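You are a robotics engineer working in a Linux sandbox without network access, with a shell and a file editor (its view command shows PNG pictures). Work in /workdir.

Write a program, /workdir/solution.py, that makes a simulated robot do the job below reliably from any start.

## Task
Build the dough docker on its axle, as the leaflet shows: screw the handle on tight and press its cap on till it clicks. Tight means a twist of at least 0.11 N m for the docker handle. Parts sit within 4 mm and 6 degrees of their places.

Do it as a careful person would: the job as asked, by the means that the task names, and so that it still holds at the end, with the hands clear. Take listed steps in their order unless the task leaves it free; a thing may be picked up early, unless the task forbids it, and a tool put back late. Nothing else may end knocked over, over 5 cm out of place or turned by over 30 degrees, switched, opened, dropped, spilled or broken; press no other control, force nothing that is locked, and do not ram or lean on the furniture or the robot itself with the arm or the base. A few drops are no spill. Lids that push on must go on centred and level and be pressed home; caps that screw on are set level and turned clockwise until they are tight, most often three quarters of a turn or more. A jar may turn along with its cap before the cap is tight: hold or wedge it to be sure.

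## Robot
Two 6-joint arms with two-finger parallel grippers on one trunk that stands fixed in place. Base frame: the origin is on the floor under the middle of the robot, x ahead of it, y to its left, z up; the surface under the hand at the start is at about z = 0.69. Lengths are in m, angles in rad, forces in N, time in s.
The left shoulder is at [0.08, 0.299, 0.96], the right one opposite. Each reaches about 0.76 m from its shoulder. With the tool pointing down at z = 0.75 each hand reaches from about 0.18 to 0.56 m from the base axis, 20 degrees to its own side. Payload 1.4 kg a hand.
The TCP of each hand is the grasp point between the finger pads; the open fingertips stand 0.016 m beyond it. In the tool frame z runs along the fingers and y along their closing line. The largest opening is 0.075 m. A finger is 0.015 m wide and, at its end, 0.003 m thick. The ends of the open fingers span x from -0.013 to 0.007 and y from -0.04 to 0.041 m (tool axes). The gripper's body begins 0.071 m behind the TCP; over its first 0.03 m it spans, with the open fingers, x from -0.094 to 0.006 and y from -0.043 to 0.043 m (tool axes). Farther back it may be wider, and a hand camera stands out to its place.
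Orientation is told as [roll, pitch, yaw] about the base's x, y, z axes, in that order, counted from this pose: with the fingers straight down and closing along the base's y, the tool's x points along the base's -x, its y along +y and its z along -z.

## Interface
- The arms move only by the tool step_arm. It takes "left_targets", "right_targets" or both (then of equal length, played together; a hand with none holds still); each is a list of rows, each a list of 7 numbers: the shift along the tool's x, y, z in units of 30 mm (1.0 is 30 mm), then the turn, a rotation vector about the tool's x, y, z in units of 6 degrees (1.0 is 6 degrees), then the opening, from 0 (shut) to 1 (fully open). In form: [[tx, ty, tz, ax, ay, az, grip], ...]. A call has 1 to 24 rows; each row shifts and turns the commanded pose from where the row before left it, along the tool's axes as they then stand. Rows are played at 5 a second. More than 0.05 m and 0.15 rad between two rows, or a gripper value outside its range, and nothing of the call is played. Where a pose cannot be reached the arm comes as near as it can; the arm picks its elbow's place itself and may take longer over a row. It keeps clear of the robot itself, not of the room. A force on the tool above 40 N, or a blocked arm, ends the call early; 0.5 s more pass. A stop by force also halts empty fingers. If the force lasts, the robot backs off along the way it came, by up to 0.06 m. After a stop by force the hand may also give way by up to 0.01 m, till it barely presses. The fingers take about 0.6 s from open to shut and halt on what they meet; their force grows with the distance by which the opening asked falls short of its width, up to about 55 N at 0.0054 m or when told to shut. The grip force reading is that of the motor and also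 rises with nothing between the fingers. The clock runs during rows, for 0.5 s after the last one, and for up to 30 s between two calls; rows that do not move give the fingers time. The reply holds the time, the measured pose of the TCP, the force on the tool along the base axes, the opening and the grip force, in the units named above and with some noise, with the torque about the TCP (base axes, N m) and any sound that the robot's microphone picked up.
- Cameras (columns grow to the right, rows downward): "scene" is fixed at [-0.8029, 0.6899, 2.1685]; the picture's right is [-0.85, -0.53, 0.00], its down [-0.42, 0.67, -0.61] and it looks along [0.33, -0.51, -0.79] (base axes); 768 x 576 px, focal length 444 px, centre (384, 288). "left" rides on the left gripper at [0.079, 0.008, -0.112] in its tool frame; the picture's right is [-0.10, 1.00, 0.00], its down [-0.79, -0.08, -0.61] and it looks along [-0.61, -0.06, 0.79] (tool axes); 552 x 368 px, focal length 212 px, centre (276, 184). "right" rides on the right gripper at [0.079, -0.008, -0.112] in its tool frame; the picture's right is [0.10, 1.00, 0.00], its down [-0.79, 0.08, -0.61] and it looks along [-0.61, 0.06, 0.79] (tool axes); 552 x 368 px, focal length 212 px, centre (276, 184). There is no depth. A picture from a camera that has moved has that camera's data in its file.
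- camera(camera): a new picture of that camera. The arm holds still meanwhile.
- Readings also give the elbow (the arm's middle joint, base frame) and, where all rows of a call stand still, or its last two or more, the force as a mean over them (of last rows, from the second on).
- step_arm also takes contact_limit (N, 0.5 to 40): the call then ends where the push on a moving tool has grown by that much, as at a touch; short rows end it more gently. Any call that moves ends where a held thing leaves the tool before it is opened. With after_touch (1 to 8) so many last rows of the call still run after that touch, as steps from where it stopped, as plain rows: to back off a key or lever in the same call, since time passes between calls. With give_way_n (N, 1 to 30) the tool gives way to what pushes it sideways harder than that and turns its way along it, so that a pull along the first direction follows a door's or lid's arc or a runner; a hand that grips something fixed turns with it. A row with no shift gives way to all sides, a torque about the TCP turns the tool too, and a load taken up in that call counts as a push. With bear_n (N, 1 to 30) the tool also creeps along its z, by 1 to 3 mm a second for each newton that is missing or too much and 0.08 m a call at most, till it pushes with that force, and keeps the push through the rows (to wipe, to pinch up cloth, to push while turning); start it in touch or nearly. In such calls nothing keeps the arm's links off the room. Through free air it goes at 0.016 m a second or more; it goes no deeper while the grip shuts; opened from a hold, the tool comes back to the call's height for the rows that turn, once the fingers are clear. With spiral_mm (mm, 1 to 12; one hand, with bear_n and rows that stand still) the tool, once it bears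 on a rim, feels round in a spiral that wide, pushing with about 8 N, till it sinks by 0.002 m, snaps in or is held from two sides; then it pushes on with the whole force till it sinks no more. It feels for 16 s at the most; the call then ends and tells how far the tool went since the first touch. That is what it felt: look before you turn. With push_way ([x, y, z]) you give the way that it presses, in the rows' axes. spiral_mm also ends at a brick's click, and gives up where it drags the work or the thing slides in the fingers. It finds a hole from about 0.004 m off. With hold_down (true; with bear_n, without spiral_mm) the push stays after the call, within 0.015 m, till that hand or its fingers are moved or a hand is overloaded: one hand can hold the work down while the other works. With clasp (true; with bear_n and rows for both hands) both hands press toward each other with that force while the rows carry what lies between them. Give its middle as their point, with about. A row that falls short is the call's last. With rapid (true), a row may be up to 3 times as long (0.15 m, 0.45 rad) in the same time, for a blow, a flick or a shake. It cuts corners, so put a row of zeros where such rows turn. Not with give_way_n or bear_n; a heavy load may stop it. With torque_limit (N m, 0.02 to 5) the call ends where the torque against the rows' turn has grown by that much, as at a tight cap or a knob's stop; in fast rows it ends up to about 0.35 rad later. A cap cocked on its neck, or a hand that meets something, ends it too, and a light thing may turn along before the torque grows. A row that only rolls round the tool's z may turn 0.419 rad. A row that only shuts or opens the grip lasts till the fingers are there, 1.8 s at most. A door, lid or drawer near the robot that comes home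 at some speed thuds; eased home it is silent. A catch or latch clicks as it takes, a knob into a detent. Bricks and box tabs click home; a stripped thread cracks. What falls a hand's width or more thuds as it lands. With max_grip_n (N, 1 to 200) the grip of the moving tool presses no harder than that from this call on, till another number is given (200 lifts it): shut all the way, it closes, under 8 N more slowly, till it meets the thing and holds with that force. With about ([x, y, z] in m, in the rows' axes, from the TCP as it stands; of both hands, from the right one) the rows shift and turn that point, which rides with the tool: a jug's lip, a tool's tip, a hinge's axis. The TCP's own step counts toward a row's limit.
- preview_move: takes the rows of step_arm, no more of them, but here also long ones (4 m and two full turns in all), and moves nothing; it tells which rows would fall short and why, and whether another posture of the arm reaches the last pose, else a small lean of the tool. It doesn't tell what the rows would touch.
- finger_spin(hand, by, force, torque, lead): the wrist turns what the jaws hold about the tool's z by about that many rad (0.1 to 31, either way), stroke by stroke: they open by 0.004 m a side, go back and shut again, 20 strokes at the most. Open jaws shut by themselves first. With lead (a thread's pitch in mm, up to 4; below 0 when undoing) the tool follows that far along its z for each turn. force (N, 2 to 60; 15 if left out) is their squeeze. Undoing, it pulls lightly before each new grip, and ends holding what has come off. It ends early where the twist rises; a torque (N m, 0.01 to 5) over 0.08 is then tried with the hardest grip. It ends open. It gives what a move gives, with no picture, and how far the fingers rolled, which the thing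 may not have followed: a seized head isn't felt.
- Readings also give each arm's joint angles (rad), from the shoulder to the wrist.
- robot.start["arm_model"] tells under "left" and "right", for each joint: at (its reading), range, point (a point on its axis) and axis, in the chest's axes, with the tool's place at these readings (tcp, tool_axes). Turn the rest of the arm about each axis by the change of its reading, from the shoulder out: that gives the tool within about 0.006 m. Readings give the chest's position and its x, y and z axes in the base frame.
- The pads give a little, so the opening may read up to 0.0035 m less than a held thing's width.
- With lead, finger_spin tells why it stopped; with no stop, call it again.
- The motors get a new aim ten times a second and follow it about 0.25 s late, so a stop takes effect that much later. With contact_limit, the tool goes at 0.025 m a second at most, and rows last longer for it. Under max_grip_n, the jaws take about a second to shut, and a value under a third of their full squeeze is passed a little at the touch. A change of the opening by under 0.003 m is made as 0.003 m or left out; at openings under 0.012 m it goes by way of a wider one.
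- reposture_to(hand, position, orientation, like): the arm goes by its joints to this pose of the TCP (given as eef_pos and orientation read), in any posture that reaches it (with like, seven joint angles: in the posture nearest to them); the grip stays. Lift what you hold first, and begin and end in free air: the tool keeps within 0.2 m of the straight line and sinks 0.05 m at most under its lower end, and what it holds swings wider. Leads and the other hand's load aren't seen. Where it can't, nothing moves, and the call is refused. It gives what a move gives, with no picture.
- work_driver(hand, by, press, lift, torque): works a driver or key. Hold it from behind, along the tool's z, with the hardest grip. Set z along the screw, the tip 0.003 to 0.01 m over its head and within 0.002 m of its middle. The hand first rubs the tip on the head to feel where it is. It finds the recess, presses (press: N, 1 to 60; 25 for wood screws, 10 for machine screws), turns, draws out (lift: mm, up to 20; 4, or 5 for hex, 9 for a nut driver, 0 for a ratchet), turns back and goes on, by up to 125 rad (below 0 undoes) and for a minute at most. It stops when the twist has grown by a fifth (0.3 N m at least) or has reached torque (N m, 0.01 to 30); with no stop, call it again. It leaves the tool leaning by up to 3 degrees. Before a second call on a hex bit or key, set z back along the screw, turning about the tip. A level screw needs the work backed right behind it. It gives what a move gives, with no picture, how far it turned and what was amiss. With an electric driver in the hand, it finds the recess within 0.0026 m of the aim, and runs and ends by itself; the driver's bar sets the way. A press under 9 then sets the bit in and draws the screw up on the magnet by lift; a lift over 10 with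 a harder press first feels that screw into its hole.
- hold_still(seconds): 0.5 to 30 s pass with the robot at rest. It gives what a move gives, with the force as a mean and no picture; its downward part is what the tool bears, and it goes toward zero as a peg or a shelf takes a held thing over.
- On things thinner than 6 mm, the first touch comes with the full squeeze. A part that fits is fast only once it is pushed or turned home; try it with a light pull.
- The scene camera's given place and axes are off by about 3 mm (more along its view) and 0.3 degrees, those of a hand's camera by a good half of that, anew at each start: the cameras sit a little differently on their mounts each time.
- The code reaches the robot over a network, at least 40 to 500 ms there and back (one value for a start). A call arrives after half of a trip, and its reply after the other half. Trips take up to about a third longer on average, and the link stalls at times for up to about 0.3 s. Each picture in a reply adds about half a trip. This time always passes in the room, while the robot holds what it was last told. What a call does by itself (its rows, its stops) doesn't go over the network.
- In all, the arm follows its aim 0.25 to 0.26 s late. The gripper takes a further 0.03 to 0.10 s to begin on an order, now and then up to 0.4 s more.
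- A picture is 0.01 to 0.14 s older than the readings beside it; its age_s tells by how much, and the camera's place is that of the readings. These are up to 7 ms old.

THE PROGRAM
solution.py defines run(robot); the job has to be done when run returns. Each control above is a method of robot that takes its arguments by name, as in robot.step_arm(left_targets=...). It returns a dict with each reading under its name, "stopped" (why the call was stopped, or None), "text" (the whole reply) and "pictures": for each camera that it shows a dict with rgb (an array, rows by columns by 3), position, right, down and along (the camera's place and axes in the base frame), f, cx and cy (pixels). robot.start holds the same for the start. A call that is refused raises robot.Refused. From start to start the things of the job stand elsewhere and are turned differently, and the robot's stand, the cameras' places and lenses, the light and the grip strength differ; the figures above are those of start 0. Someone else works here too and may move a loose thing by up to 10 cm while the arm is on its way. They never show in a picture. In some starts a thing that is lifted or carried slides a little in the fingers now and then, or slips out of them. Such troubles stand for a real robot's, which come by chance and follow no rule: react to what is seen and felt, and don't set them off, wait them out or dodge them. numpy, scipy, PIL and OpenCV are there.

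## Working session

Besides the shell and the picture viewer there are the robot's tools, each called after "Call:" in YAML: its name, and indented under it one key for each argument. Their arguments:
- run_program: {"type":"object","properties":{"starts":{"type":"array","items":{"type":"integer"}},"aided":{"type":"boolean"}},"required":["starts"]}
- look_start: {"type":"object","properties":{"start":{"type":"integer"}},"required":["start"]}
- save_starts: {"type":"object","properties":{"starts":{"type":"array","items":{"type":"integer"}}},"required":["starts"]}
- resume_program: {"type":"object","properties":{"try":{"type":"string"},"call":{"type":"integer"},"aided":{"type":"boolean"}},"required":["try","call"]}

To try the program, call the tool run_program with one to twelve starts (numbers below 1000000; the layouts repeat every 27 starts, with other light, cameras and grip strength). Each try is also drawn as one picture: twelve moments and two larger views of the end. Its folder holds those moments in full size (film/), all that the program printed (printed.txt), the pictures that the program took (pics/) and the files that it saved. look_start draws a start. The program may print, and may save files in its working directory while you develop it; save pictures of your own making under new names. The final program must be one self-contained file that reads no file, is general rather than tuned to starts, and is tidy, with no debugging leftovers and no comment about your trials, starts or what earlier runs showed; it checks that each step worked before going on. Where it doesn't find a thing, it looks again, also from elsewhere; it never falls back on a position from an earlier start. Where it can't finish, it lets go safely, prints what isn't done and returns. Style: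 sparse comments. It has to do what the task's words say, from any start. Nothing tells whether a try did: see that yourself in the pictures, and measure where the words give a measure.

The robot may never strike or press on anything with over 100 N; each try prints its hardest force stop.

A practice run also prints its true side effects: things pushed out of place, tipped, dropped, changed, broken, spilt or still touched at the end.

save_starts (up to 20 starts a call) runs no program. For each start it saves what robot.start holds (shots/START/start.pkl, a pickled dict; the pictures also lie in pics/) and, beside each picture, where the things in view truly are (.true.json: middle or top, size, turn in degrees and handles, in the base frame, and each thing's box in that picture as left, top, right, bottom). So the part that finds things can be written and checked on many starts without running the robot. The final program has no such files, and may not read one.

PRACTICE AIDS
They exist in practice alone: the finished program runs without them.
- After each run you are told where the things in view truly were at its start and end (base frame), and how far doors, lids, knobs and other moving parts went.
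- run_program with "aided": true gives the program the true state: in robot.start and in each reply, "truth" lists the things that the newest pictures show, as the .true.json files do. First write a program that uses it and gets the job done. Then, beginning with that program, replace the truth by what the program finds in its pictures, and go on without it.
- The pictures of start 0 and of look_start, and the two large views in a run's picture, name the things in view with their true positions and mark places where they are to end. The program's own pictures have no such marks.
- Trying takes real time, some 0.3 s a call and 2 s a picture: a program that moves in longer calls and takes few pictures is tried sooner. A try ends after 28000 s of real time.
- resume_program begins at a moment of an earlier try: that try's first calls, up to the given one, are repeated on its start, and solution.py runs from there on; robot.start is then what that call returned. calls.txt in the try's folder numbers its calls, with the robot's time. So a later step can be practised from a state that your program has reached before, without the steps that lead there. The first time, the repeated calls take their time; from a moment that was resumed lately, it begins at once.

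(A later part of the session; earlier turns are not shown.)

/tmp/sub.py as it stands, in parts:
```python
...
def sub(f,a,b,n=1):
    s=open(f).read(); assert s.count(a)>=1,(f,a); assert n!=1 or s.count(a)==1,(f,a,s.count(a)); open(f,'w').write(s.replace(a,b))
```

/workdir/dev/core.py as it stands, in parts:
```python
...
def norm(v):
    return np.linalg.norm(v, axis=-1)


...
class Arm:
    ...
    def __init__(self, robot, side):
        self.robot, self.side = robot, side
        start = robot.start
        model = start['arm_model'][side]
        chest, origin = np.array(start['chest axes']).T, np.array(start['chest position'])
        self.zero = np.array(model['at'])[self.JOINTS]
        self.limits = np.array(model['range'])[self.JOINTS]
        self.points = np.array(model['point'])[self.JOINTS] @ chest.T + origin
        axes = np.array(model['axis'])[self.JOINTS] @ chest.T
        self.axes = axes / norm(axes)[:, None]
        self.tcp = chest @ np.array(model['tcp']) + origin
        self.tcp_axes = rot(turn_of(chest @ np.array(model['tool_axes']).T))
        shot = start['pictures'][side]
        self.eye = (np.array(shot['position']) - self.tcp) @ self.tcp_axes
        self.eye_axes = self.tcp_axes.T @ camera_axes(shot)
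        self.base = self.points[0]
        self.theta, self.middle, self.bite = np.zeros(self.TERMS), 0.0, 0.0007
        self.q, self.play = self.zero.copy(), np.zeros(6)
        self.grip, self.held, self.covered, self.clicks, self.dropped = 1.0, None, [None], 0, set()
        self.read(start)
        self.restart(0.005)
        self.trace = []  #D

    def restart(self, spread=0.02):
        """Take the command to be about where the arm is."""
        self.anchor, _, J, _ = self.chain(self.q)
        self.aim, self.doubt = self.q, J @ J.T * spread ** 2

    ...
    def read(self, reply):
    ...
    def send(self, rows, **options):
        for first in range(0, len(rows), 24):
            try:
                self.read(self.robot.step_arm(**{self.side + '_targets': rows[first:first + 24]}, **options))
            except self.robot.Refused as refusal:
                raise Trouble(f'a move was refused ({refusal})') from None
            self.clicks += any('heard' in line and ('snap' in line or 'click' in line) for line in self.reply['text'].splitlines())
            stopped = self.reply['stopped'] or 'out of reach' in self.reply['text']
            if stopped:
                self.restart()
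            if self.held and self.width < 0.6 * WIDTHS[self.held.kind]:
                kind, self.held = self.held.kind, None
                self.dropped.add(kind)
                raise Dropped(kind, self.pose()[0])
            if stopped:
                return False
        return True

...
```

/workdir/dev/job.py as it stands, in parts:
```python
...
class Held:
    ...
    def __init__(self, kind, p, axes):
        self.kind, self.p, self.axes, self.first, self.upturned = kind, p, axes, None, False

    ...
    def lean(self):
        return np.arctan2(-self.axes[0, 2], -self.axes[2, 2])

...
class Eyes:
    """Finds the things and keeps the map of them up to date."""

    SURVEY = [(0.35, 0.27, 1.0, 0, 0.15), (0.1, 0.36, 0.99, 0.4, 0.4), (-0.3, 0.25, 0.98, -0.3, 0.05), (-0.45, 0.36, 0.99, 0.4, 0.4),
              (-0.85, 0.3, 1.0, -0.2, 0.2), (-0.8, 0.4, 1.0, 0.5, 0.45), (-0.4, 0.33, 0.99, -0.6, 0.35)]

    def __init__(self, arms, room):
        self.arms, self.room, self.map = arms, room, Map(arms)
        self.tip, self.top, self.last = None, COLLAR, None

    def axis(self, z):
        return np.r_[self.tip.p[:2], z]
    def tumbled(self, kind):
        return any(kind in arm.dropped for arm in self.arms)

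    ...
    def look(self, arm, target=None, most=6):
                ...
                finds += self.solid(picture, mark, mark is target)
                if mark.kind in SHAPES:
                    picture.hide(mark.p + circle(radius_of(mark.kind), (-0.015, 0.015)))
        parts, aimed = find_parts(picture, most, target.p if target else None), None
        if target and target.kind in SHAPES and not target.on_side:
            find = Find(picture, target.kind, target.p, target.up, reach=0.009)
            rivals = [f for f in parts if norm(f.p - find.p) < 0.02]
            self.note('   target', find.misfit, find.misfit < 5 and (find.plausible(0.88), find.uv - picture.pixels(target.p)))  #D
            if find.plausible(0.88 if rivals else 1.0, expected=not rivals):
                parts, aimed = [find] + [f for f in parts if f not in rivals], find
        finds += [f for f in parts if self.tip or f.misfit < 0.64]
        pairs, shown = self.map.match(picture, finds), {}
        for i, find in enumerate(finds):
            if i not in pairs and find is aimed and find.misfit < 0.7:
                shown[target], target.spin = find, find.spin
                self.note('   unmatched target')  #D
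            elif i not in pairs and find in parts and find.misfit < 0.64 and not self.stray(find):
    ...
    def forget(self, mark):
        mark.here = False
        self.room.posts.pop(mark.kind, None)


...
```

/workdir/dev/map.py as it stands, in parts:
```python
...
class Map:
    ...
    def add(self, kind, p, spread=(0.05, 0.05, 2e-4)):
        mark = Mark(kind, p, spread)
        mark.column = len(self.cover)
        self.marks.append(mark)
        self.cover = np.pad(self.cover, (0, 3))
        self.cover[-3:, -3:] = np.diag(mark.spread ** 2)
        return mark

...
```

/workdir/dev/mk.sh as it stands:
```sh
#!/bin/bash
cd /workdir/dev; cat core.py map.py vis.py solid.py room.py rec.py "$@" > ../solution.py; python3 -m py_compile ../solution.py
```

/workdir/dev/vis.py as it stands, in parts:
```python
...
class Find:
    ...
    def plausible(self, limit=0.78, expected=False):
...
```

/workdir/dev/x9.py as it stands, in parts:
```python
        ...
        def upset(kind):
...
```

```bash
cd /workdir/dev; cat map.py vis.py
```

```text
class Picture:
    """A hand camera's picture with the pose that the arm's model gives for it."""

    FINGER = np.array([[.0045, 0, .017], [-.002, 0, .017], [.0045, .003, .017], [.005, .011, -.012], [.005, 0, -.012],
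                       [-.016, 0, -.008], [-.016, .011, -.008], [.005, .028, -.034], [.005, 0, -.06],
                       [-.012, .038, -.06], [-.06, 0, -.06], [.005, .02, -.06]])

    def __init__(self, shot, arm, q):
        self.rgb = shot['rgb'].astype(np.float32)
        self.f, self.centre = shot['f'], np.array([shot['cx'], shot['cy']]) - 0.5
        self.arm, self.q, self.play = arm, q, arm.play.copy()
        self.seen, self.settled = [], False
        self.place()
        self.free = self.unmasked(arm.width)

    @cached_property
    def edges(self):
        light = np.log(self.rgb + 8)
        return np.tanh((light - smooth(light, self.free, 2.5)) / 0.15) * self.free[..., None]

    @cached_property
    def slopes(self):
        fields = np.dstack([np.log(self.rgb + 8).mean(2), 2 * warmth(self.rgb)])
        return np.dstack(np.gradient(cv2.GaussianBlur(fields, (0, 0), 0.6), axis=(1, 0)))

    def forget(self):
        self.rgb = self.edges = self.slopes = self.free = None

    def place(self):
        self.tcp, self.tool, self.J, self.p, self.R, self.terms = self.arm.model(self.q, self.play)

    def unmasked(self, width):
        mask = np.zeros(self.rgb.shape[:2], np.uint8)
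        for sign in (-1, 1):
            uv = self.pixels(self.tcp + ((self.FINGER + [0, width / 2, 0]) * [1, sign, 1]) @ self.tool.T)
            for part in (uv[:7], uv[3:]):
                cv2.fillConvexPoly(mask, cv2.convexHull(np.round(part).astype(np.int32)), 1)
        mask[255:, 105:460] = 1
        return cv2.dilate(mask, np.ones((7, 7), np.uint8)) == 0

    def hide(self, points):
        if ((points - self.p) @ self.R[:, 2]).min() > 0.01:
            hull = cv2.convexHull(np.round(np.clip(self.pixels(points), -9999, 9999)).astype(np.int32))
            self.free = cv2.fillConvexPoly(self.free.astype(np.uint8), hull, 0) > 0

    def pixels(self, points):
        X = (np.asarray(points) - self.p) @ self.R
        return self.centre + self.f * X[..., :2] / np.maximum(X[..., 2:], 1e-3)

    def rays(self, uv):
        uv = (np.asarray(uv, float) - self.centre) / self.f
        return np.concatenate([uv, np.ones_like(uv[..., :1])], -1) @ self.R.T

    def hit(self, uv, z):
        d = self.rays(uv)
        return self.p + d * ((z - self.p[2]) / d[..., 2:])

    def shows(self, points):
        u, v = np.moveaxis(np.round(self.pixels(points)).astype(int), -1, 0)
        height, width = self.free.shape
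        inside = (u >= 0) & (u < width) & (v >= 0) & (v < height)
        return inside & self.free[v % height, u % width]

    def colour_at(self, points):
        u, v = np.moveaxis(np.round(self.pixels(points)).astype(int), -1, 0)
        height, width = self.free.shape
        return self.rgb[v % height, u % width]

    def warmth_at(self, points):
        return warmth(self.colour_at(points))


class Mark:
    """A thing's place in the map."""

    def __init__(self, kind, p, spread):
        self.kind, self.p = kind, np.array(p, float)
        self.prior, self.spread = self.p.copy(), np.array(spread, float)
        self.here, self.up, self.spin, self.hits, self.failures = True, np.eye(3), 0.0, 0, 0
        self.upturned = False

    @property
    def on_side(self):
        return self.up[2, 2] < 0.5


class Touch:
    """A point of the tool that bears on something of known height."""

    def __init__(self, arm, point, z):
        self.arm, self.q, self.play, self.point, self.z = arm, arm.q, arm.play.copy(), point, z

    def excess(self):
        """How much too high the arm's model has the point, and how that changes with its terms."""
        p, R, *_, terms = self.arm.model(self.q, self.play)
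        return (p + R @ self.point)[2] - self.z, np.r_[UP, cross(R @ self.point, UP)] @ terms[:, :-6]


class Map:
    """Fits both arms' error terms and all marks to every picture and touch so far."""

    JITTER = 0.0012

    def __init__(self, arms):
        self.arms, self.marks, self.pictures, self.touches = arms, [], [], []
        self.cover = np.eye(2 * Arm.TERMS)

    def add(self, kind, p, spread=(0.05, 0.05, 2e-4)):
        mark = Mark(kind, p, spread)
        mark.column = len(self.cover)
        self.marks.append(mark)
        self.cover = np.pad(self.cover, (0, 3))
        self.cover[-3:, -3:] = np.diag(mark.spread ** 2)
        return mark

    def of(self, kind):
        return [m for m in self.marks if m.kind == kind and m.here]

    def record(self, picture, mark, find):
        picture.seen.append((mark, find.uv, 0.6 if isinstance(find, Outline) else 0.1 + 0.55 * find.misfit))
        mark.hits += 1
        if mark.kind in PERIODS:
            mark.spin = find.spin

    def loosen(self, mark):
        """Let a mark find its place anew."""
        mark.prior, mark.hits = mark.p.copy(), 0
        for picture in self.pictures:
            picture.seen = [seen for seen in picture.seen if seen[0] is not mark]
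        self.adjust()

    def keep(self, picture):
        self.pictures.append(picture)
        self.adjust(3 if len(self.pictures) < 15 else 1)

    def feel(self, touch):
        """Take a touch in, unless it is far off; returns the height that the model still has too much there."""
        if abs(touch.excess()[0]) > 0.008:
            return 0.0
        self.touches.append(touch)
        self.adjust(2)
        return touch.excess()[0]

    def expect(self, picture, marks):
        """Pixels of the marks, their change with all unknowns, and the scatter from the joints' jitter."""
        P = np.array([m.p for m in marks])
        X = (P - picture.p) @ picture.R
        D = picture.f / X[:, 2, None, None] * (picture.R.T[:2] - X[:, :2, None] / X[:, 2, None, None] * picture.R[:, 2])
        by_twist = np.concatenate([-D, cross(D, (P - picture.tcp)[:, None])], 2).reshape(-1, 6)
        A = np.zeros((2 * len(marks), len(self.cover)))
        first = self.arms.index(picture.arm) * Arm.TERMS
        A[:, first:first + Arm.TERMS] = by_twist @ picture.terms
        for i, mark in enumerate(marks):
            A[2 * i:2 * i + 2, mark.column:mark.column + 3] = D[i]
        jitter = self.JITTER * by_twist @ picture.J
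        return picture.pixels(P).ravel(), A, jitter @ jitter.T

    def adjust(self, rounds=1):
        for _ in range(rounds):
            spread = np.concatenate([np.ones(2 * Arm.TERMS)] + [m.spread for m in self.marks])
            H = np.diag(spread ** -2.0)
            g = -np.concatenate([a.theta for a in self.arms] + [m.p - m.prior for m in self.marks]) / spread ** 2
            for picture in self.pictures:
                if not picture.seen:
                    continue
                picture.place()
                marks, uv, sigma = zip(*picture.seen)
                expected, A, jitter = self.expect(picture, marks)
                error, noise = np.ravel(uv) - expected, np.repeat(sigma, 2) ** 2
                rest = noise * np.linalg.solve(jitter + np.diag(noise), error)
                picture.error = error
                if picture.settled:
                    noise = noise * np.repeat(1 + (rest ** 2 / noise).reshape(-1, 2).sum(1) / 8, 2)
                picture.settled = True
                weighted = np.linalg.solve(jitter + np.diag(noise), A).T
                H += weighted @ A
                g += weighted @ error
            for touch in self.touches:
                excess, row = touch.excess()
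                terms = self.arms.index(touch.arm) * Arm.TERMS + np.arange(len(row))
                weighted = row / (0.0005 ** 2 + excess ** 2 / 16)
                H[np.ix_(terms, terms)] += np.outer(weighted, row)
                g[terms] -= weighted * excess
            self.cover = np.linalg.inv(H)
            step = self.cover @ g
            for i, arm in enumerate(self.arms):
                arm.theta = arm.theta + step[i * Arm.TERMS:(i + 1) * Arm.TERMS]
            for mark in self.marks:
                mark.p += step[mark.column:mark.column + 3]
        for picture in self.pictures[-20:]:
            picture.place()

    def match(self, picture, finds):
        """Pairs of find and mark that agree with one another and with what is known."""
        marks = [m for m in self.marks if m.here and (m.p - picture.p) @ picture.R[:, 2] > 0.03]
        if not marks or not finds:
            return {}
        expected, A, jitter = self.expect(picture, marks)
        cover = A @ self.cover @ A.T + 4 * jitter + np.eye(len(A))
        uv = np.array([f.uv for f in finds])
        alike = np.array([[f.kind == m.kind for m in marks] for f in finds])
        index = np.arange(len(marks))

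        def gaps(mean, cover, allowed):
            blocks = cover.reshape(len(marks), 2, len(marks), 2)[index, :, index]
            d = uv[:, None] - mean.reshape(-1, 2)
            return np.where(allowed, np.einsum('fmi,mij,fmj->fm', d, np.linalg.inv(blocks), d), np.inf)

        def grow(i, j):
            mean, C, allowed, pairs, score = expected, cover, alike.copy(), {}, 0.0
            gap = gaps(mean, C, allowed)
            while gap[i, j] < 25:
                pairs[i], score = marks[j], score + 30 - gap[i, j]
                allowed[i], allowed[:, j] = False, False
                two = slice(2 * j, 2 * j + 2)
                gain = C[:, two] @ np.linalg.inv(C[two, two])
                mean, C = mean + gain @ (uv[i] - mean[two]), C - gain @ C[two] + 1e-6 * np.eye(len(C))
                gap = gaps(mean, C, allowed)
                i, j = np.unravel_index(gap.argmin(), gap.shape)
            return score, pairs

        first = gaps(expected, cover, alike)
        seeds = [np.unravel_index(k, first.shape) for k in np.argsort(first, axis=None)[:40]]
        return max((grow(i, j) for i, j in seeds), key=lambda result: result[0])[1]


# Outer radius, bore radius and thickness of the flat parts.
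SHAPES = {'wheel': (0.0171, 0.0054, 0.009), 'spacer': (0.0129, 0.0053, 0.008),
          'flange': (0.02, 0.0054, 0.009), 'cap': (0.0127, 0.0, 0.012)}
PIN_RADIUS, PIN_PITCH, BLUE = 0.028, np.pi / 6, -0.24


def reach_of(kind):
    return PIN_RADIUS if kind == 'wheel' else SHAPES[kind][0]


def warmth(rgb):
    return np.log((rgb[..., 0] + 8) / (rgb[..., 2] + 8))


def soft(inside, blur):
    """Share of each pixel that lies where the field is positive."""
    gy, gx = np.gradient(inside)
    return 0.5 + 0.5 * np.tanh(0.85 * inside / (np.hypot(gx, gy) + 1e-9) / blur)


def circle(radius, heights, count=16):
    return np.array([radius * heading(a) + z * UP for a in np.arange(count) * 2 * np.pi / count for z in heights])


def draw_part(kind, eye, rays, spin, blur):
    """Cover of a flat part's faces in a patch of pixels, seen from eye in the part's axes."""
    radius, bore, height = SHAPES[kind]
    slope = (rays[..., 0] + 1j * rays[..., 1]) / np.minimum(rays[..., 2], -0.05)
    mid = eye[0] + 1j * eye[1] - eye[2] * slope
    high, low = mid + slope * height / 2, mid - slope * height / 2
    t = np.clip((high * np.conj(high - low)).real / (np.abs(high - low) ** 2 + 1e-12), 0, 1)
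    top = soft(radius - np.abs(high), blur)
    side = np.maximum(soft(radius - np.abs(high + t * (low - high)), blur) - top, 0)
    faces = []
    if kind == 'wheel':
        back = np.exp(-1j * (np.round((np.angle(mid) - spin) / PIN_PITCH) * PIN_PITCH + spin))
        at, way = mid * back, slope * back
        off = np.abs(at.imag) / np.sqrt(1 + way.imag ** 2)
        out = PIN_RADIUS - at.real + way.real * way.imag * at.imag / (1 + way.imag ** 2)
        inside = np.minimum(0.001 + 0.12 * out - off, out) / np.abs(np.gradient(mid, axis=1))
        pins = (0.5 + 0.5 * np.tanh(0.85 * inside / blur)) * (1 - top) * (1 - side * soft(radius - np.abs(mid), blur))
        side = side * (1 - pins)
        faces.append(pins)
    if bore:
        hole = soft(bore - np.abs(high), blur)
        through = np.minimum(hole, soft(bore - np.abs(low), blur))
        top = top - hole
        faces += [through, hole - through]
    return [top, side] + faces


def smooth(image, weight, sigma):
    """Local mean of the image over the weighted pixels."""
    total = np.dstack([image * weight[..., None], weight]).astype(np.float32)
    total = cv2.GaussianBlur(total, (0, 0), sigma) + 0.003 * np.float32(cv2.mean(total)[:total.shape[2]])
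    return total[..., :-1] / (total[..., -1:] + 1e-9)


class Patch:
    """The unmasked pixels round some points, to be explained as coloured layers before a smooth background."""

    def __init__(self, picture, points):
        self.picture, size = picture, np.array(picture.free.shape[::-1])
        uv = picture.pixels(points)
        low = np.clip(np.floor(uv.min(0) - 3), 0, size - 3).astype(int)
        high = np.clip(np.ceil(uv.max(0) + 4), low + 3, size).astype(int)
        self.box = np.s_[low[1]:high[1], low[0]:high[0]]
        self.uv = np.dstack(np.mgrid[self.box][::-1])
        hull = np.zeros(self.uv.shape[:2], np.uint8)
        cv2.fillConvexPoly(hull, cv2.convexHull(np.round(np.clip(uv - low, -999, 999)).astype(np.int32)), 1)
        self.use = (cv2.dilate(hull, np.ones((5, 5), np.uint8)) > 0) & picture.free[self.box]
        self.size, self.image, self.rays = self.use.sum(), picture.rgb[self.box], picture.rays(self.uv)
        self.sigma = 1.5 + 0.015 * np.sqrt(self.size)

    def draw(self, kind, p, up, spin, blur):
        return draw_part(kind, (self.picture.p - p) @ up, self.rays @ up, spin, blur)

    def explain(self, layers):
        self.ground = np.maximum(1 - sum(layers), 0)
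        rest = self.image.copy()
        for cover in (layers[0], self.ground):
            rest -= cover[..., None] * smooth(self.image, np.square(cover * cover) * self.use, self.sigma)
        A, rest = np.stack([cover[self.use] for cover in layers], 1), rest[self.use]
        self.rest = rest - A @ np.linalg.solve(A.T @ A + 1e-2 * np.eye(A.shape[1]), A.T @ rest)
        return self.rest.ravel()

    def misfit(self):
        """The share of the patch's detail that the layers leave unexplained."""
        rest = np.zeros_like(self.image)
        rest[self.use] = self.rest
        left, detail = [(image - smooth(image, self.use, self.sigma))[self.use].std() for image in (rest, self.image)]
        return left / (detail + 1e-6)

    def colours(self, cover):
        return self.image[self.use & (cover >= 0.8 * cover[self.use].max())]

    def seek(self, layers, reach):
        """How well, and at which shift in pixels, the layers' edges agree best with the picture's."""
        rows, columns = self.box
        edges = np.pad(self.picture.edges, ((reach, reach), (reach, reach), (0, 0)))
        window = edges[rows.start:rows.stop + 2 * reach, columns.start:columns.stop + 2 * reach]
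        score = 0.0
        for cover in (sum(layers), layers[0]):
            cover = cover.astype(np.float32)
            pattern = cover - cv2.GaussianBlur(cover, (0, 0), 2.5)
            for channel in cv2.split(window):
                score = score + cv2.matchTemplate(channel, pattern, cv2.TM_CCORR) ** 2 / (np.square(pattern).sum() + 1)
        _, best, _, place = cv2.minMaxLoc(score)
        return best, np.array(place) - reach


def descend(residual, v, rounds=10):
    """Robust Gauss-Newton on parameters that are scaled to about a pixel each."""
    def cost(r):
        return np.sqrt(1 + (r / 10) ** 2).sum()

    v = np.array(v, float)
    r = residual(v)
    for _ in range(rounds):
        J = np.stack([(residual(v + 0.02 * e) - r) / 0.02 for e in np.eye(len(v))], 1)
        weighted = J.T / np.sqrt(1 + (r / 10) ** 2)
        step = -np.linalg.solve(weighted @ J + 1e-3 * np.eye(len(v)), weighted @ r)
        step *= min(1, 2 / (np.abs(step).max() + 1e-9))
        for stride in (2.0, 0.9, 0.3):
            tried = residual(v + stride * step)
            if cost(tried) < cost(r):
                v, r = v + stride * step, tried
                break
        else:
            break
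        if np.abs(step).max() < 0.03:
            break
    residual(v)
    return v


class Find:
    """A thing fitted to a picture near p: in its own plane, or also in distance and in tilt about a given axis."""

    def __init__(self, picture, kind, p, up=np.eye(3), reach=0.004, spin=None, depth=False, hinge=None):
        self.kind, self.p, self.up, self.spin, self.misfit = kind, p, up, spin or 0.0, 9.0
        bounds = circle(reach_of(kind) + 0.005, (-0.007, 0.007)) @ up.T
        patch = Patch(picture, p + bounds)
        if patch.size < 50:
            return
        distance = norm(p - picture.p)
        pixel = max(distance / picture.f, 0.0007)
        spins = [self.spin] if spin is not None or kind != 'wheel' else np.arange(6) * PIN_PITCH / 6
        tries = [(*patch.seek(patch.draw(kind, p, up, s, 0.9), int(reach / pixel) + 2), s) for s in spins]
        _, shift, spin = max(tries, key=lambda result: result[0])
        ray = picture.rays(picture.pixels(p) + shift)
        p = picture.p + ray * (distance / norm(ray) if depth else (p - picture.p) @ up[:, 2] / (ray @ up[:, 2]))
        patch = self.patch = Patch(picture, p + bounds)
        if patch.size < 50:
            return
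        ways = np.array([up[:, 0], up[:, 1], 3 * (p - picture.p) / distance]) * pixel

        def residual(v):
            shape = np.r_[v[2:], 0, 0]
            self.p, self.spin = p + shape[:3] @ ways, spin + 0.05 * v[1]
            self.up = up if hinge is None else rot(0.04 * shape[3] * hinge) @ up
            self.layers = patch.draw(kind, self.p, self.up, self.spin, 0.9 * np.exp(0.3 * v[0]))
            return np.r_[patch.explain(self.layers), 10 * v[0], 3 * shape[3]]

        descend(residual, np.zeros(4 + depth + (hinge is not None)))
        self.misfit, self.uv = patch.misfit(), picture.pixels(self.p)
        self.colour, self.side = [np.median(patch.colours(cover), 0) for cover in self.layers[:2]]
        ground = patch.colours(patch.ground)
        self.ground = np.median(ground[warmth(ground) >= np.median(warmth(ground))], 0)

    def plausible(self, limit=0.78, expected=False):
        if self.misfit > limit or warmth(self.ground) - warmth(self.colour) < 0.12:
            return False
        if self.kind == 'spacer':
            return min(warmth(self.colour), warmth(self.side)) < BLUE
        top, side = self.colour.sum() / self.ground.sum(), self.side.sum() / self.ground.sum()
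        dark = top < 0.6 or top < 0.9 and (side < 0.6 or expected)
        return -0.3 < warmth(self.colour) < 0.45 and (dark if self.kind == 'cap' else top > 0.6)


def from_above(picture, z, cell=0.002):
    """The picture redrawn on a level plane: colours, validity and the place of each cell."""
    steps = np.arange(-0.48, 0.48, cell, dtype=np.float32)
    places = np.stack(np.meshgrid(picture.p[0] + steps, picture.p[1] + steps, [z]), -1)[:, :, 0]
    uv = picture.pixels(places).astype(np.float32)
    valid = cv2.remap(picture.free.astype(np.float32), uv, None, cv2.INTER_NEAREST) > 0
    valid &= norm(places - picture.p) < min(0.55, 3.2 * (picture.p[2] - z))
    x, y, width, height = cv2.boundingRect(valid.astype(np.uint8))
    box = np.s_[y:y + max(height, 2), x:x + max(width, 2)]
    return cv2.remap(picture.rgb, uv[box], None, cv2.INTER_LINEAR), valid[box], places[box]


def candidates(picture):
    """Places on the board where a ring of one colour stands out from the wood round it."""
    cell = 0.002
    rgb, valid, places = from_above(picture, BOARD + 0.008, cell)
    fields = (np.dstack([warmth(rgb), np.log(rgb.mean(2) + 8), np.ones(valid.shape)]) * valid[..., None]).astype(np.float32)
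    distance = np.hypot(*np.mgrid[-18:19, -18:19]) * cell

    def mean(inner, outer):
        kernel = ((distance >= inner) & (distance <= outer)).astype(np.float32)
        total = cv2.filter2D(fields, -1, kernel / kernel.sum(), borderType=cv2.BORDER_CONSTANT)
        return total[..., 0] / (total[..., 2] + 1e-3), total[..., 1] / (total[..., 2] + 1e-3), total[..., 2]

    found = []
    for kinds, ring, beyond in ((['spacer'], (0.005, 0.012), (0.016, 0.022)), (['cap'], (0, 0.012), (0.016, 0.022)),
                                (['wheel', 'flange'], (0.007, 0.018), (0.028, 0.036))):
        warm, light, share = mean(*ring)
        around, lit, shown = mean(*beyond)
        if kinds == ['spacer']:
            score = (around - warm - 0.4) * (warm < -0.15)
        elif kinds == ['cap']:
            score = (lit - light - 0.3) * (warm > -0.3) * (around - warm > 0.1)
        else:
            score = (around - warm + 0.5 * (light - lit) - 0.12) * (np.abs(warm) < 0.45) * (lit - light < 0.4)
        score = (score * (share > 0.8) * (shown > 0.55) * (around > 0.12)).astype(np.float32)
        for v, u in np.argwhere((score > 0.05) & (score == cv2.dilate(score, np.ones((19, 19), np.uint8)))):
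            if all(norm(places[v, u] - other) > 0.02 for _, other in found):
                found.append((kinds, places[v, u]))
    return found


def pierced(picture, top):
    """Whether a bore shows at this place, which tells a part from the rim of the board."""
    near = top + np.array([[x, y, 0] for x in np.arange(-3, 4) for y in np.arange(-3, 4)]) * 0.002
    uv = picture.pixels(near[:, None] + np.vstack([np.zeros(3), circle(0.011, [0], 8)])).astype(np.float32)
    light = np.log(cv2.remap(picture.rgb[..., 2], uv, None, cv2.INTER_LINEAR, borderMode=cv2.BORDER_REPLICATE) + 8)
    return (np.sort(light[:, 1:], 1)[:, 1] - light[:, 0]).max() > 0.12


def find_parts(picture, most=40, near=None):
    near = picture.p if near is None else near
    finds = []
    likely = [(kinds, top) for kinds, top in candidates(picture) if len(kinds) == 1 or pierced(picture, top)]
    for kinds, top in sorted(likely, key=lambda c: norm(c[1] - near))[:most]:
        tries = [Find(picture, k, np.r_[top[:2], BOARD + SHAPES[k][2] / 2]) for k in kinds]
        best = min(tries, key=lambda f: f.misfit)
        if best.plausible() and all(norm(best.p - f.p) > 0.015 for f in finds):
            finds.append(best)
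    return finds
```

```bash
cd /workdir/dev; cat solid.py room.py rec.py
```

```text
def square(half, corner, heights):
    return np.array([np.sqrt(2) * (half - corner) * heading(a) + corner * heading(a + b) + z * UP
                     for a in np.pi / 4 + np.arange(4) * np.pi / 2 for b in np.linspace(-1, 1, 4) * np.pi / 4 for z in heights])


# Convex pieces from the top down, each with the weight of its outline.
SOLIDS = {
    'handle': [(circle(0.0076, [0.035]), 1), (circle(0.0076, [0.035, 0.027]), 1), (square(0.0126, 0.0062, [0.027]), 1),
               (square(0.0126, 0.0062, [0.027, -0.029]), 1), (circle(0.012, [-0.029, -0.035]), 0.7)],
    'tip': [(np.vstack([circle(0.003, [0]), circle(0.004, [-0.002, -0.012])]), 3), (circle(0.0048, [-0.012, -0.04]), 1)],
    'block': [(circle(0.0048, [0.16, 0.0275]), 1), (circle(0.0125, [0.0275]), 1), (square(0.038, 0.0005, [0]), 0.5),
              (square(0.038, 0.0005, [0, -0.045]), 1)]}
SOLIDS['rod'], SOLIDS['mounted'] = SOLIDS['block'][:2], SOLIDS['handle']
SOLIDS.update({kind: [(circle(radius, [height / 2, -height / 2]), 1)] for kind, (radius, _, height) in SHAPES.items()})
ON_SIDE = rot([0, np.pi / 2, 0])


def contour(picture, kind, p, axes):
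    """Pixels, normals and weights along the visible outlines of a solid's pieces."""
    samples, fronts = [], []
    for points, weight in SOLIDS[kind][::1 if (picture.p - p) @ axes[:, 2] > 0 else -1]:
        uv = picture.pixels(p + points @ axes.T)
        hull = uv[cv2.convexHull(uv.astype(np.float32), returnPoints=False)[:, 0]]
        edges = np.vstack([hull[1:], hull[:1]]) - hull
        lengths = norm(edges) + 1e-9
        inward, ends = edges[:, ::-1] * [-1, 1] / lengths[:, None], np.cumsum(lengths)
        along = (np.arange(60) + 0.5) / 60 * ends[-1]
        k = np.searchsorted(ends, along)
        at = hull[k] + edges[k] * (1 - (ends[k] - along) / lengths[k])[:, None]
        shown = np.full(60, weight * ends[-1])
        for normals, offsets in fronts:
            shown *= np.clip(-(at @ normals.T - offsets).min(1) - 0.2, 0, 1)
        fronts.append((inward, (inward * hull).sum(1)))
        samples.append(np.column_stack([at, inward[k], shown]))
    samples = np.vstack(samples).astype(np.float32)
    return samples[samples[:, 4] > 0]


def edginess(picture, samples, shifts, faint=0.04):
    """For each shift, how well the picture's edges run along the contour: 0 to 1."""
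    uv = (samples[:, :2] + shifts[:, None]).astype(np.float32)
    slopes = cv2.remap(picture.slopes, uv, None, cv2.INTER_CUBIC if len(shifts) == 1 else cv2.INTER_LINEAR)
    normal, other = samples[:, 2], samples[:, 3]
    a, b, c, d = np.moveaxis(slopes, -1, 0)
    across = np.square(a * normal + c * other) + np.square(b * normal + d * other)
    sharp = np.sqrt(across) / (np.sqrt(3 * (a * a + b * b + c * c + d * d) - 2 * across) + faint)
    free = cv2.remap(picture.free.view(np.uint8), uv, None, cv2.INTER_NEAREST)
    return np.where(free, sharp, 0.02 / (0.02 + faint)) @ samples[:, 4] / samples[:, 4].sum()


class Outline:
    """A solid fitted to a picture's edges near p: level, or with a hinge sliding along its axis and tipping about p."""

    def __init__(self, picture, kind, p, up, reach, spin=0.0, turning=False, hinge=None):
        self.kind, still = kind, np.zeros((1, 2))
        span = int(reach * picture.f / norm(p - picture.p)) + 1
        shifts = np.mgrid[-span:span + 1, -span:span + 1].reshape(2, -1).T
        shifts = shifts[norm(shifts) <= span]

        def pose(v):
            axes = up if hinge is None else rot(0.04 * v[3] * hinge) @ up
            normal = UP if hinge is None else cross(axes[:, 2], hinge)
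            ray = picture.rays(picture.pixels(p) + v[:2])
            return picture.p + ray * ((p - picture.p) @ normal) / (ray @ normal), axes, 0.1 * v[2]

        def score(v, shifts=still, faint=0.15):
            at, axes, turn = pose(v)
            self.samples = contour(picture, kind, at, rot([0, 0, turn]) @ axes)
            return edginess(picture, self.samples, shifts, faint)

        tries = []
        turns = spin + np.arange(-4, 4) * np.pi / 16 if turning else [spin]
        for turn, tip in itertools.product(turns, [0] if hinge is None else range(-8, 9)):
            scores = score(np.r_[0, 0, turn / 0.1, tip], shifts, 0.04)
            tries.append((scores.max(), np.r_[shifts[scores.argmax()], turn / 0.1, tip]))
        free = np.eye(4)[[True, True, turning, hinge is not None]]
        ways = [a + b for a, b in itertools.combinations([0 * free[0], *free, *-free], 2) if (a + b).any()]
        results = []
        for _, v in sorted(tries, key=lambda t: -t[0])[:2]:
            best = score(v)[0]
            for step in (0.8, 0.3, 0.1):
                for _ in range(8):
                    better, moved = max(((score(v + step * way)[0], v + step * way) for way in ways), key=lambda t: t[0])
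                    if better <= best:
                        break
                    best, v = better, moved
            results.append((best, v))
        v = max(results, key=lambda t: t[0])[1]
        self.p, self.up, self.spin = pose(v)
        self.misfit, self.uv = 1 - score(v, faint=0.04)[0], picture.pixels(self.p)


def scan(pictures, kind, z, wood, taken=(), up=np.eye(3), plain=None):
    """Where a solid stands out best in all the pictures together, and by how much; wood and plain say where wood is and is not."""
    cell, tile = 0.003, 20
    places = np.stack(np.meshgrid(0.12 + cell * np.arange(200), -0.6 + cell * np.arange(440), [z]), -1)[:, :, 0]
    total, count, strange, marked = np.zeros((4, *places.shape[:2]), np.float32)
    for picture in pictures:
        shown = picture.shows(places) & (norm(places - picture.p) < 0.6)
        scores = np.zeros_like(total)
        for row, column in itertools.product(range(0, 440, tile), range(0, 200, tile)):
            box = np.s_[row:row + tile, column:column + tile]
            if shown[box].any():
                here = places[box][shown[box]]
                samples = contour(picture, kind, here.mean(0), up)[::3]
                scores[box][shown[box]] = edginess(picture, samples, picture.pixels(here) - picture.pixels(here.mean(0)))
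        scores = cv2.dilate(scores, np.ones((3, 3), np.uint8))[..., None]
        total += shown * (scores - smooth(scores, shown, 6))[..., 0]
        count += shown
        strange += shown * (picture.shows(places[:, :, None] + wood) & (picture.warmth_at(places[:, :, None] + wood) < 0.3)).mean(2)
        marked += shown if plain is None else shown * cv2.dilate(np.uint8(picture.warmth_at(places + plain) < 0.3), np.ones((3, 3)))
    total = cv2.GaussianBlur(total / (count + 2), (0, 0), 0.8) * np.sqrt(marked / np.maximum(count, 1))
    total[strange > 0.2 * count] = 0
    for p, radius in taken:
        total[norm(places[..., :2] - p[:2]) < radius] = 0
    return places.reshape(-1, 3)[total.argmax()], total.max()


def hand_balls(width):
    """Centres (tool axes) and radii of balls that cover the hand, fingertips first."""
    finger = np.array([[0.001, 0.002, 0.012, 0.005], [-0.005, 0.006, -0.008, 0.011], [-0.012, 0.014, -0.032, 0.02],
                       [-0.018, 0.02, -0.058, 0.022], [-0.045, 0.01, -0.06, 0.018]]) + [0, width / 2, 0, 0]
    rails = [[x, y, -0.083, 0.018] for x, y in ((-0.083, 0.011), (-0.083, 0.032), (-0.047, 0.031), (-0.01, 0.028))]
    half = np.vstack([finger, rails])
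    body = [[-0.044, 0, -0.12, 0.045], [-0.044, 0, -0.17, 0.045], [0.03, 0, -0.12, 0.03], [0.088, 0, -0.125, 0.032]]
    return np.vstack([np.stack([half, half * [1, -1, 1, 1]], 1).reshape(-1, 4), body])


def arm_balls(arm, q, width):
    """Centres and radii of balls over the hand, its load and the forearm."""
    hand = np.vstack([hand_balls(width)] + ([arm.held.balls()] if arm.held else []))
    p, R = arm.model(q)[:2]
    return np.vstack([p + hand[:, :3] @ R.T, forearm(arm.chain(q)[3])]), np.r_[hand[:, 3], [0.05] * 4]


def forearm(joints):
    return np.array([joints[4], joints[3], 0.7 * joints[3] + 0.3 * joints[2], 0.4 * joints[3] + 0.6 * joints[2]])


def trunk_gap(arm, q):
    """How far the arm is from where the robot halts it before its own trunk, mast and shoulders."""
    guard = np.array([[x, side * y, -0.057, r] for x, y, r in ((-0.068, 0.04, 0.049), (-0.01, 0.047, 0.042)) for side in (-1, 1)]
                     + [[0.088, 0, -0.121, 0.037], [0.046, 0, -0.116, 0.035], [-0.046, 0, -0.173, 0.055], [0, 0, 0, 0.03]])
    p, R, _, joints = arm.chain(q)
    x, y, z = np.vstack([p + guard[:, :3] @ R.T, forearm(joints)]).T
    gaps = [outside(x - 0.145, np.abs(y) - 0.43, np.abs(z - 0.825) - 0.02), np.hypot(x + 0.08, y) - 0.05,
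            outside(np.hypot(x - 0.06, np.abs(y) - 0.3) - 0.055, np.abs(z - 0.95) - 0.06)]
    return (np.min(gaps, 0) - np.r_[guard[:, 3], [0.05] * 4]).min()


def outside(*sides):
    """Distance from a box or post, given the distances beyond each pair of its sides."""
    sides = np.stack(np.broadcast_arrays(*sides), -1)
    return norm(np.maximum(sides, 0)) + np.minimum(sides.max(-1), 0)


class Room:
    """What the arms must keep clear of, and routes round it."""

    TUCKED = np.array([-0.15, 1.7, 1.2])

    def __init__(self, arms):
        self.arms, self.posts, self.block = arms, {}, None

    def local(self, points):
        """Places in the board's axes, from the top of the block in its middle."""
        return (points - self.block.p) @ rot([0, 0, self.block.spin])

    def inland(self, points):
        """How far places lie inside the board's rim."""
        return (BOARD_HALF - np.abs(self.local(points)[..., :2])).min(-1)

    def fixed(self, points, but=()):
        """Distance of each point from the posts, the block, the leaflet and the wall."""
        x, y, z = points.T
        gaps = [outside(np.hypot(x - p[0], y - p[1]) - radius, z - top)
                for name, (p, radius, top) in self.posts.items() if name not in but]
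        if self.block:
            x, y, z = self.local(points).T
            gaps += [outside(np.abs(x) - 0.038, np.abs(y) - 0.038, z), 0.425 - x,
                     np.max([0.45 * (z + 0.045) - 0.89 * (x - 0.225), np.abs(y) - 0.21, z - 0.215], 0)]
        else:
            gaps.append(z - TIP)
        return np.min(gaps, 0)

    def gaps(self, arm, q, width=None, but=()):
        """Each ball's distance from the things round it and the robot itself; then its height over the board."""
        centres, radii = arm_balls(arm, q, width or (arm.width if arm.held else arm.grip * OPENING))
        gaps = [self.fixed(centres, but), trunk_gap(arm, q) + radii]
        if 'arm' not in but:
            other = self.arms[arm is self.arms[0]]
            if not np.array_equal(other.covered[0], other.q):
                other.covered = (other.q, *arm_balls(other, other.q, other.width))
            gaps.append((norm(centres[:, None] - other.covered[1]) - other.covered[2]).min(1) - 0.015)
        return np.min(gaps, 0) - radii, centres[:, 2] - radii - BOARD

    def clearance(self, arm, q, **how):
        return min(g.min() for g in self.gaps(arm, q, **how))

    def vias(self, arm, start, goal):
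        """Postures to go round by: over the straight way, and for an empty hand also drawn in toward the shoulder."""
        dice = np.random.default_rng(0)
        (p, R), (to, axes) = arm.model(start)[:2], arm.model(goal)[:2]
        vias = []
        for t in np.clip(dice.uniform(-0.3, 1.3, 90), 0, 1):
            at = p + t * (to - p) + dice.normal(size=3) * dice.uniform(0, 0.07)
            at[2] += dice.uniform() * (max(p[2], to[2], TIP) + 0.07 - at[2])
            vias.append(arm.solve(at, rot(t * turn_of(axes @ R.T)) @ R, start + t * (goal - start)))
        drawn = start + (goal - start) * np.clip(dice.uniform(-0.3, 1.3, (20 if arm.held else 120, 1)), 0, 1)
        drawn[:, 1:4] += dice.uniform(0, 1, (len(drawn), 1)) * (self.TUCKED - drawn[:, 1:4])
        drawn += dice.normal(size=drawn.shape) * [0.2, 0.15, 0.25, 0.2, 0.1, 0.1]
        vias += list(np.clip(drawn, arm.limits[:, 0] + 0.1, arm.limits[:, 1] - 0.1))
        return [q for q in vias if q is not None and q[2] > 0.65]

    def route(self, arm, start, goal, margin):
        """Corners of a short clear way in joint space, or None."""
        ends = [(q, self.clearance(arm, q) - 0.003) for q in (start, goal)]

        def clear(q):
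            return self.clearance(arm, q) > min([margin] + [gap + 2 * margin * norm(q - end) for end, gap in ends])

        def passable(a, b):
            return all(clear(q) for q in np.linspace(a, b, int(np.abs(b - a).max() / 0.04) + 2))

        def length(*corners):
            return norm(np.diff(corners, axis=0) * [1, 1, 1, 0.3, 0.3, 0.3]).sum()

        if passable(start, goal):
            return [start, goal]
        outs, backs = [], []
        for via in sorted(filter(clear, self.vias(arm, start, goal)), key=lambda q: length(start, q, goal)):
            out, back = passable(start, via), passable(goal, via)
            if out and back:
                return [start, via, goal]
            outs += [via] * out
            backs += [via] * back
        pairs = sorted(itertools.product(outs, backs), key=lambda pair: length(start, *pair, goal))
        return next(([start, a, b, goal] for a, b in pairs[:150] if passable(a, b)), None)

    def travel(self, arm, goal):
        if goal is None:
            raise Trouble('a place is out of reach')
        corners = self.route(arm, arm.q, goal, 0.025) or self.route(arm, arm.q, goal, 0.012)
        if corners is None:
            raise Trouble('no clear way')
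        path = [arm.q]
        for a, b in zip(corners, corners[1:]):
            count = int(np.abs(b - a).max() / 0.055) + 2
            path += [a + (b - a) * (0.6 * t + 0.4 * t * t * (3 - 2 * t)) for t in np.arange(1, count + 1) / count] + [b]
        if not arm.follow(path[1:]) or norm(arm.force) > BUMP:
            arm.restart()
            arm.follow(path[np.argmin(norm(path - arm.q))::-1][:10])
            raise Trouble('the arm met something')
        if np.abs(arm.q - goal).max() > 0.03:
            arm.follow(np.linspace(arm.q, goal, 5)[1:])

    def park(self, arm):
        goal = np.r_[-0.5, self.TUCKED, 1.57, 0]
        if np.abs(arm.q - goal).max() > 0.1:
            self.travel(arm, goal)


import pickle, time
class Rec:
    def __init__(s, robot):
        s._r=robot; s.start=robot.start; s.Refused=robot.Refused; s.log=[('start',{},robot.start)]; s.n=0; s.out=open('notes.txt','w')
    def __getattr__(s,n):
        f=getattr(s._r,n)
        def g(**kw):
            r=f(**kw); s.n+=1; k=dict(r)
            if r.get('pictures'):
                k['pictures']={a:dict(c,rgb=cv2.imencode('.png',c['rgb'])[1]) for a,c in r['pictures'].items()}
            if 'truth' in r and r['truth']: s.truth=r['truth']
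            s.log.append((n,kw,k))
            if r.get('stopped'): s.note('STOP',n,r['stopped'])
            extra=[l for l in r.get('text','').split('\n') if l and not l.startswith(('clock','left_','right_','chest','left joints','right joints'))]
            extra=[l for l in extra if any(w in l for w in ('heard','short','stopped','left the','meet'))]
            if extra and n!='camera': s.note('TEXT',n,' | '.join(extra))
            return r
        return g
    def note(s,*a):
        with np.printoptions(precision=4,suppress=True,linewidth=200):
            print('[%d]'%s.n,*[round(float(x),4) if isinstance(x,(float,np.floating)) else x for x in a],file=s.out,flush=True)
    def truth_near(s,p):
        T=s.__dict__.get('truth') or s.start.get('truth')
        if not T: return ''
        t=min(T,key=lambda t:norm(p-t['centre']))
        return 'TRUE %s d=%s yaw %s tilt %s'%(t['name'].split()[-1],((p-t['centre'])*1e3).round(1),t['yaw'],t['tilt'])
    def save(s):
        pickle.dump(s.log,open('log.pkl','wb'))
```

```bash
cd /workdir/dev; sed -n 255,322p job.py; cat sum.sh; cat /tmp/sub.py
```

```text
        mark = self.locate(pictures, kind, *max(tries, key=lambda t: t[1]))
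        if mark: self.note('   on side', kind, mark.p, np.degrees(mark.spin), self.truth(mark.p))  #D
        if mark and kind == 'handle':
            self.room.posts['handle'] = (mark.p, 0.037, BOARD + 2 * high)

    def hollow(self, p):
        """Whether the last picture shows the recess of a cap that lies at p."""
        picture = self.map.pictures[-1]
        inner, outer = [np.median(picture.colour_at(p + circle(radius, [half('cap')]))) + 3 for radius in (0.003, 0.0102)]
        self.note('   hollow', inner, outer, self.truth(p))  #D
        return inner < 0.77 * outer

    def find_tipped(self, picture):
        """Mark a wheel that hangs over the board's rim, if the picture shows one."""
        block, best = self.room.block, (0.64, None)
        for k in range(4):
            out, along = heading(block.spin + k * np.pi / 2), heading(block.spin + (k + 1) * np.pi / 2)
            (depth, length), up = np.roll(BOARD_HALF, k), rot(0.43 * along)
            for p in np.r_[block.p[:2], BOARD + 0.001] + (depth + 0.01) * out + np.outer(np.arange(-length, length, 0.024), along):
                distance = norm(picture.p - p)
                if picture.shows(p) and distance < 0.36 and (picture.p - p) @ up[:, 2] > 0.1 * distance and self.room.fixed(p[None]) > 0.025:
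                    find = Find(picture, 'wheel', p, up, reach=0.013)
                    if find.plausible(0.82) and abs(find.p[2] - p[2]) < 0.008 and all(
                            norm(m.p - find.p) > 0.03 for m in self.map.marks if m.here):
                        best = min(best, (find.misfit - 0.3 * np.log(find.colour.sum() / find.ground.sum()), find), key=lambda b: b[0])
        if best[1]:
            self.note('   tipped', best[0], best[1].p, self.truth(best[1].p))  #D
            p = np.r_[best[1].p[:2], np.clip(best[1].p[2] + 0.001, BOARD - 0.005, BOARD + 0.003)]
            self.map.add('wheel', p, (0.006, 0.006, 0.002)).up = best[1].up

    def view(self, arm, p, turn=0.0):
        """Look at a place from near by, if this arm can."""
        for distance, lean, aside in itertools.product((0.25, 0.35), (0.15, 0.3, 0.45, 0.6), (turn, turn + 0.5, turn - 0.5)):
            yaw = bearing(arm, p) + aside
            R = tool(yaw, lean)
            q = arm.solve(p - distance * tool(yaw, lean + 0.3)[:, 2] - R @ arm.eye, R)
            if arm.ease(q) > ROOMY and q[0] < 1.1 and self.room.clearance(arm, q, but=['arm']) > 0.025:
                self.room.park(self.arms[arm is self.arms[0]])
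                self.room.travel(arm, q)
                self.look(arm, most=40)
                return True
        return False

    def search(self, kind, count, near, thorough=False):
        """Look round, beginning near this place, until the map holds so many of a kind; False if it never does."""
        block, first = self.room.block, len(self.map.pictures)
        places = [np.r_[block.p[:2], BOARD] + rot([0, 0, block.spin]) @ [x, y, 0] for x in (-0.1, 0.13) for y in (-0.35, -0.14, 0.14, 0.35)]
        places = [np.r_[near[:2], BOARD]] + sorted(places, key=lambda p: norm(p - near))
        for p, turn in [*itertools.product(places, (0.4, -0.4)), *itertools.product(places, (1.1, -1.1) * thorough)]:
            if len(self.map.of(kind)) >= count:
                break
            self.note('search', kind, p)  #D
            if not any(self.view(arm, p, turn) for arm in sorted(self.arms, key=lambda a: norm(p - a.base))):
                continue
            pictures = self.map.pictures[first:][-3:]
            if kind == 'handle':
                self.find_handle(pictures)
            if kind == 'wheel' and len(self.map.of(kind)) < count:
                self.find_tipped(pictures[-1])
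            elif len(self.map.of(kind)) < count and (thorough or self.tumbled(kind)):
                self.find_on_side(pictures, kind)
        return len(self.map.of(kind)) >= count

    def forget(self, mark):
        mark.here = False
        self.room.posts.pop(mark.kind, None)


#!/bin/bash
for d in /workdir/runs/$1_start*; do echo "== $(basename $d) $(tail -1 $d/notes.txt | cut -c1-150)"; grep -h "TROUBLE\|DROPPED\|Error\|tipped\|slid \|STOP.*force\|crack\|thud" $d/notes.txt | sed 's/  */ /g' | cut -c1-${2:-130} | head -${3:-12}; done
import os; os.chdir('/workdir/dev')
def sub(f,a,b,n=1):
    s=open(f).read(); assert s.count(a)>=1,(f,a); assert n!=1 or s.count(a)==1,(f,a,s.count(a)); open(f,'w').write(s.replace(a,b))
```

```bash
cd /workdir; grep -H "target" runs/03[3-7]_start*/notes.txt | grep "False" | sed 's/  */ /g' | awk '{ if ($3+0 < 0.75) print }' | cut -c1-160 | head -40; echo; grep -c "target" runs/037_start*/notes.txt
```

```text
runs/037_start59/notes.txt:[45] target 0.671 (False, array([ 1.1616, 11.2593]))
runs/037_start59/notes.txt:[508] target 0.6963 (False, array([ 6.5577, 13.9582]))
runs/037_start59/notes.txt:[872] target 0.6922 (False, array([-7.0034, 3.6363]))
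runs/037_start59/notes.txt:[885] target 0.5942 (False, array([-4.9849, 5.4259]))
runs/037_start71/notes.txt:[702] target 0.702 (np.False_, array([ 4.8543, -9.0575]))
runs/037_start74/notes.txt:[462] target 0.5897 (False, array([0.2795, 0.0863]))
runs/037_start74/notes.txt:[952] target 0.4833 (False, array([ 0.2872, -0.107 ]))
runs/037_start75/notes.txt:[889] target 0.5407 (np.False_, array([-0.7585, 1.1806]))
runs/037_start80/notes.txt:[825] target 0.7282 (False, array([ 6.4788, -5.2418]))

runs/037_start56/notes.txt:70
runs/037_start59/notes.txt:71
runs/037_start62/notes.txt:50
runs/037_start64/notes.txt:67
runs/037_start71/notes.txt:64
runs/037_start73/notes.txt:49
runs/037_start74/notes.txt:71
runs/037_start75/notes.txt:65
runs/037_start77/notes.txt:58
runs/037_start78/notes.txt:43
runs/037_start80/notes.txt:60
runs/037_start93/notes.txt:55
```

```bash
cd /workdir; cat > /tmp/e1.py <<'EOF'
from sub import *
s=open('job.py').read()
import re
old=s[s.index("    SURVEY = ["):s.index("    def __init__(self, arms, room):")]
S=[(0.35, 0.27, 1.0, 0, 0.15), (0.1, 0.36, 0.99, 0.4, 0.4), (-0.3, 0.25, 0.98, -0.3, 0.05), (-0.45, 0.36, 0.99, 0.4, 0.4),
              (-0.85, 0.3, 1.0, -0.2, 0.2), (-0.8, 0.4, 1.0, 0.5, 0.45), (-0.4, 0.33, 0.99, -0.6, 0.35)]
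S=[S[i] for i in [4,5,6,3,2,1,0]]
new="    # Each view: bearing, reach and height of the hand, then its turn and lean.\n    SURVEY = ["+", ".join(map(str,S[:4]))+",\n              "+", ".join(map(str,S[4:]))+"]\n\n"
sub('job.py',old,new)
sub('job.py',"return any(kind in arm.dropped for arm in self.arms)","return any(kind in arm.upset for arm in self.arms)")
sub('core.py',"self.clicks, self.dropped = 1.0","self.clicks, self.upset = 1.0")
sub('core.py',"self.dropped.add(kind)","self.upset.add(kind)")
sub('job.py',"""            arm.restart()
        self.eyes.forget(mark)
        self.lost.append((mark.kind, p + way))""","""            arm.restart()
            arm.upset.add(mark.kind)
        self.eyes.forget(mark)
        self.lost.append((mark.kind, p + way))""")
sub('job.py',"""            if find.plausible(0.88 if rivals else 1.0, expected=not rivals):""","""            if find.plausible(0.88 if rivals else 1.0, expected=not rivals) or find.misfit < 0.62 and norm(find.p - target.p) < 0.002:""")
EOF
PYTHONPATH=/tmp python3 /tmp/e1.py; grep -n "dropped" dev/{core,map,vis,solid,room,job,x9,x10}.py; grep -n -A3 "Each view" dev/job.py; dev/mk.sh job.py; for r in 030 031 032 033 034 036; do echo -n "$r: "; for d in runs/${r}_start*; do s=${d##*start}; echo -n "$s($((s%27))) "; done; echo; done; df -h /workdir | tail -1; free -m
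```

```text
dev/x9.py:35:            arm.dropped.add(kind); job.lost.append((kind, at))
77:    # Each view: bearing, reach and height of the hand, then its turn and lean.
78-    SURVEY = [(-0.85, 0.3, 1.0, -0.2, 0.2), (-0.8, 0.4, 1.0, 0.5, 0.45), (-0.4, 0.33, 0.99, -0.6, 0.35), (-0.45, 0.36, 0.99, 0.4, 0.4),
79-              (-0.3, 0.25, 0.98, -0.3, 0.05), (0.1, 0.36, 0.99, 0.4, 0.4), (0.35, 0.27, 1.0, 0, 0.15)]
80-
030: 12(12) 19(19) 20(20) 39(12) 
031: 12(12) 19(19) 20(20) 39(12) 46(19) 47(20) 
032: 2(2) 3(3) 4(4) 7(7) 
033: 2(2) 3(3) 4(4) 7(7) 
034: 3(3) 5(5) 7(7) 
036: 14(14) 15(15) 16(16) 18(18) 22(22) 24(24) 25(25) 66(12) 
/dev/vda        252G   14G   68G  17% /
               total        used        free      shared  buff/cache   available
Mem:            3984         354        3150          13         737        3630
Swap:              0           0           0
```

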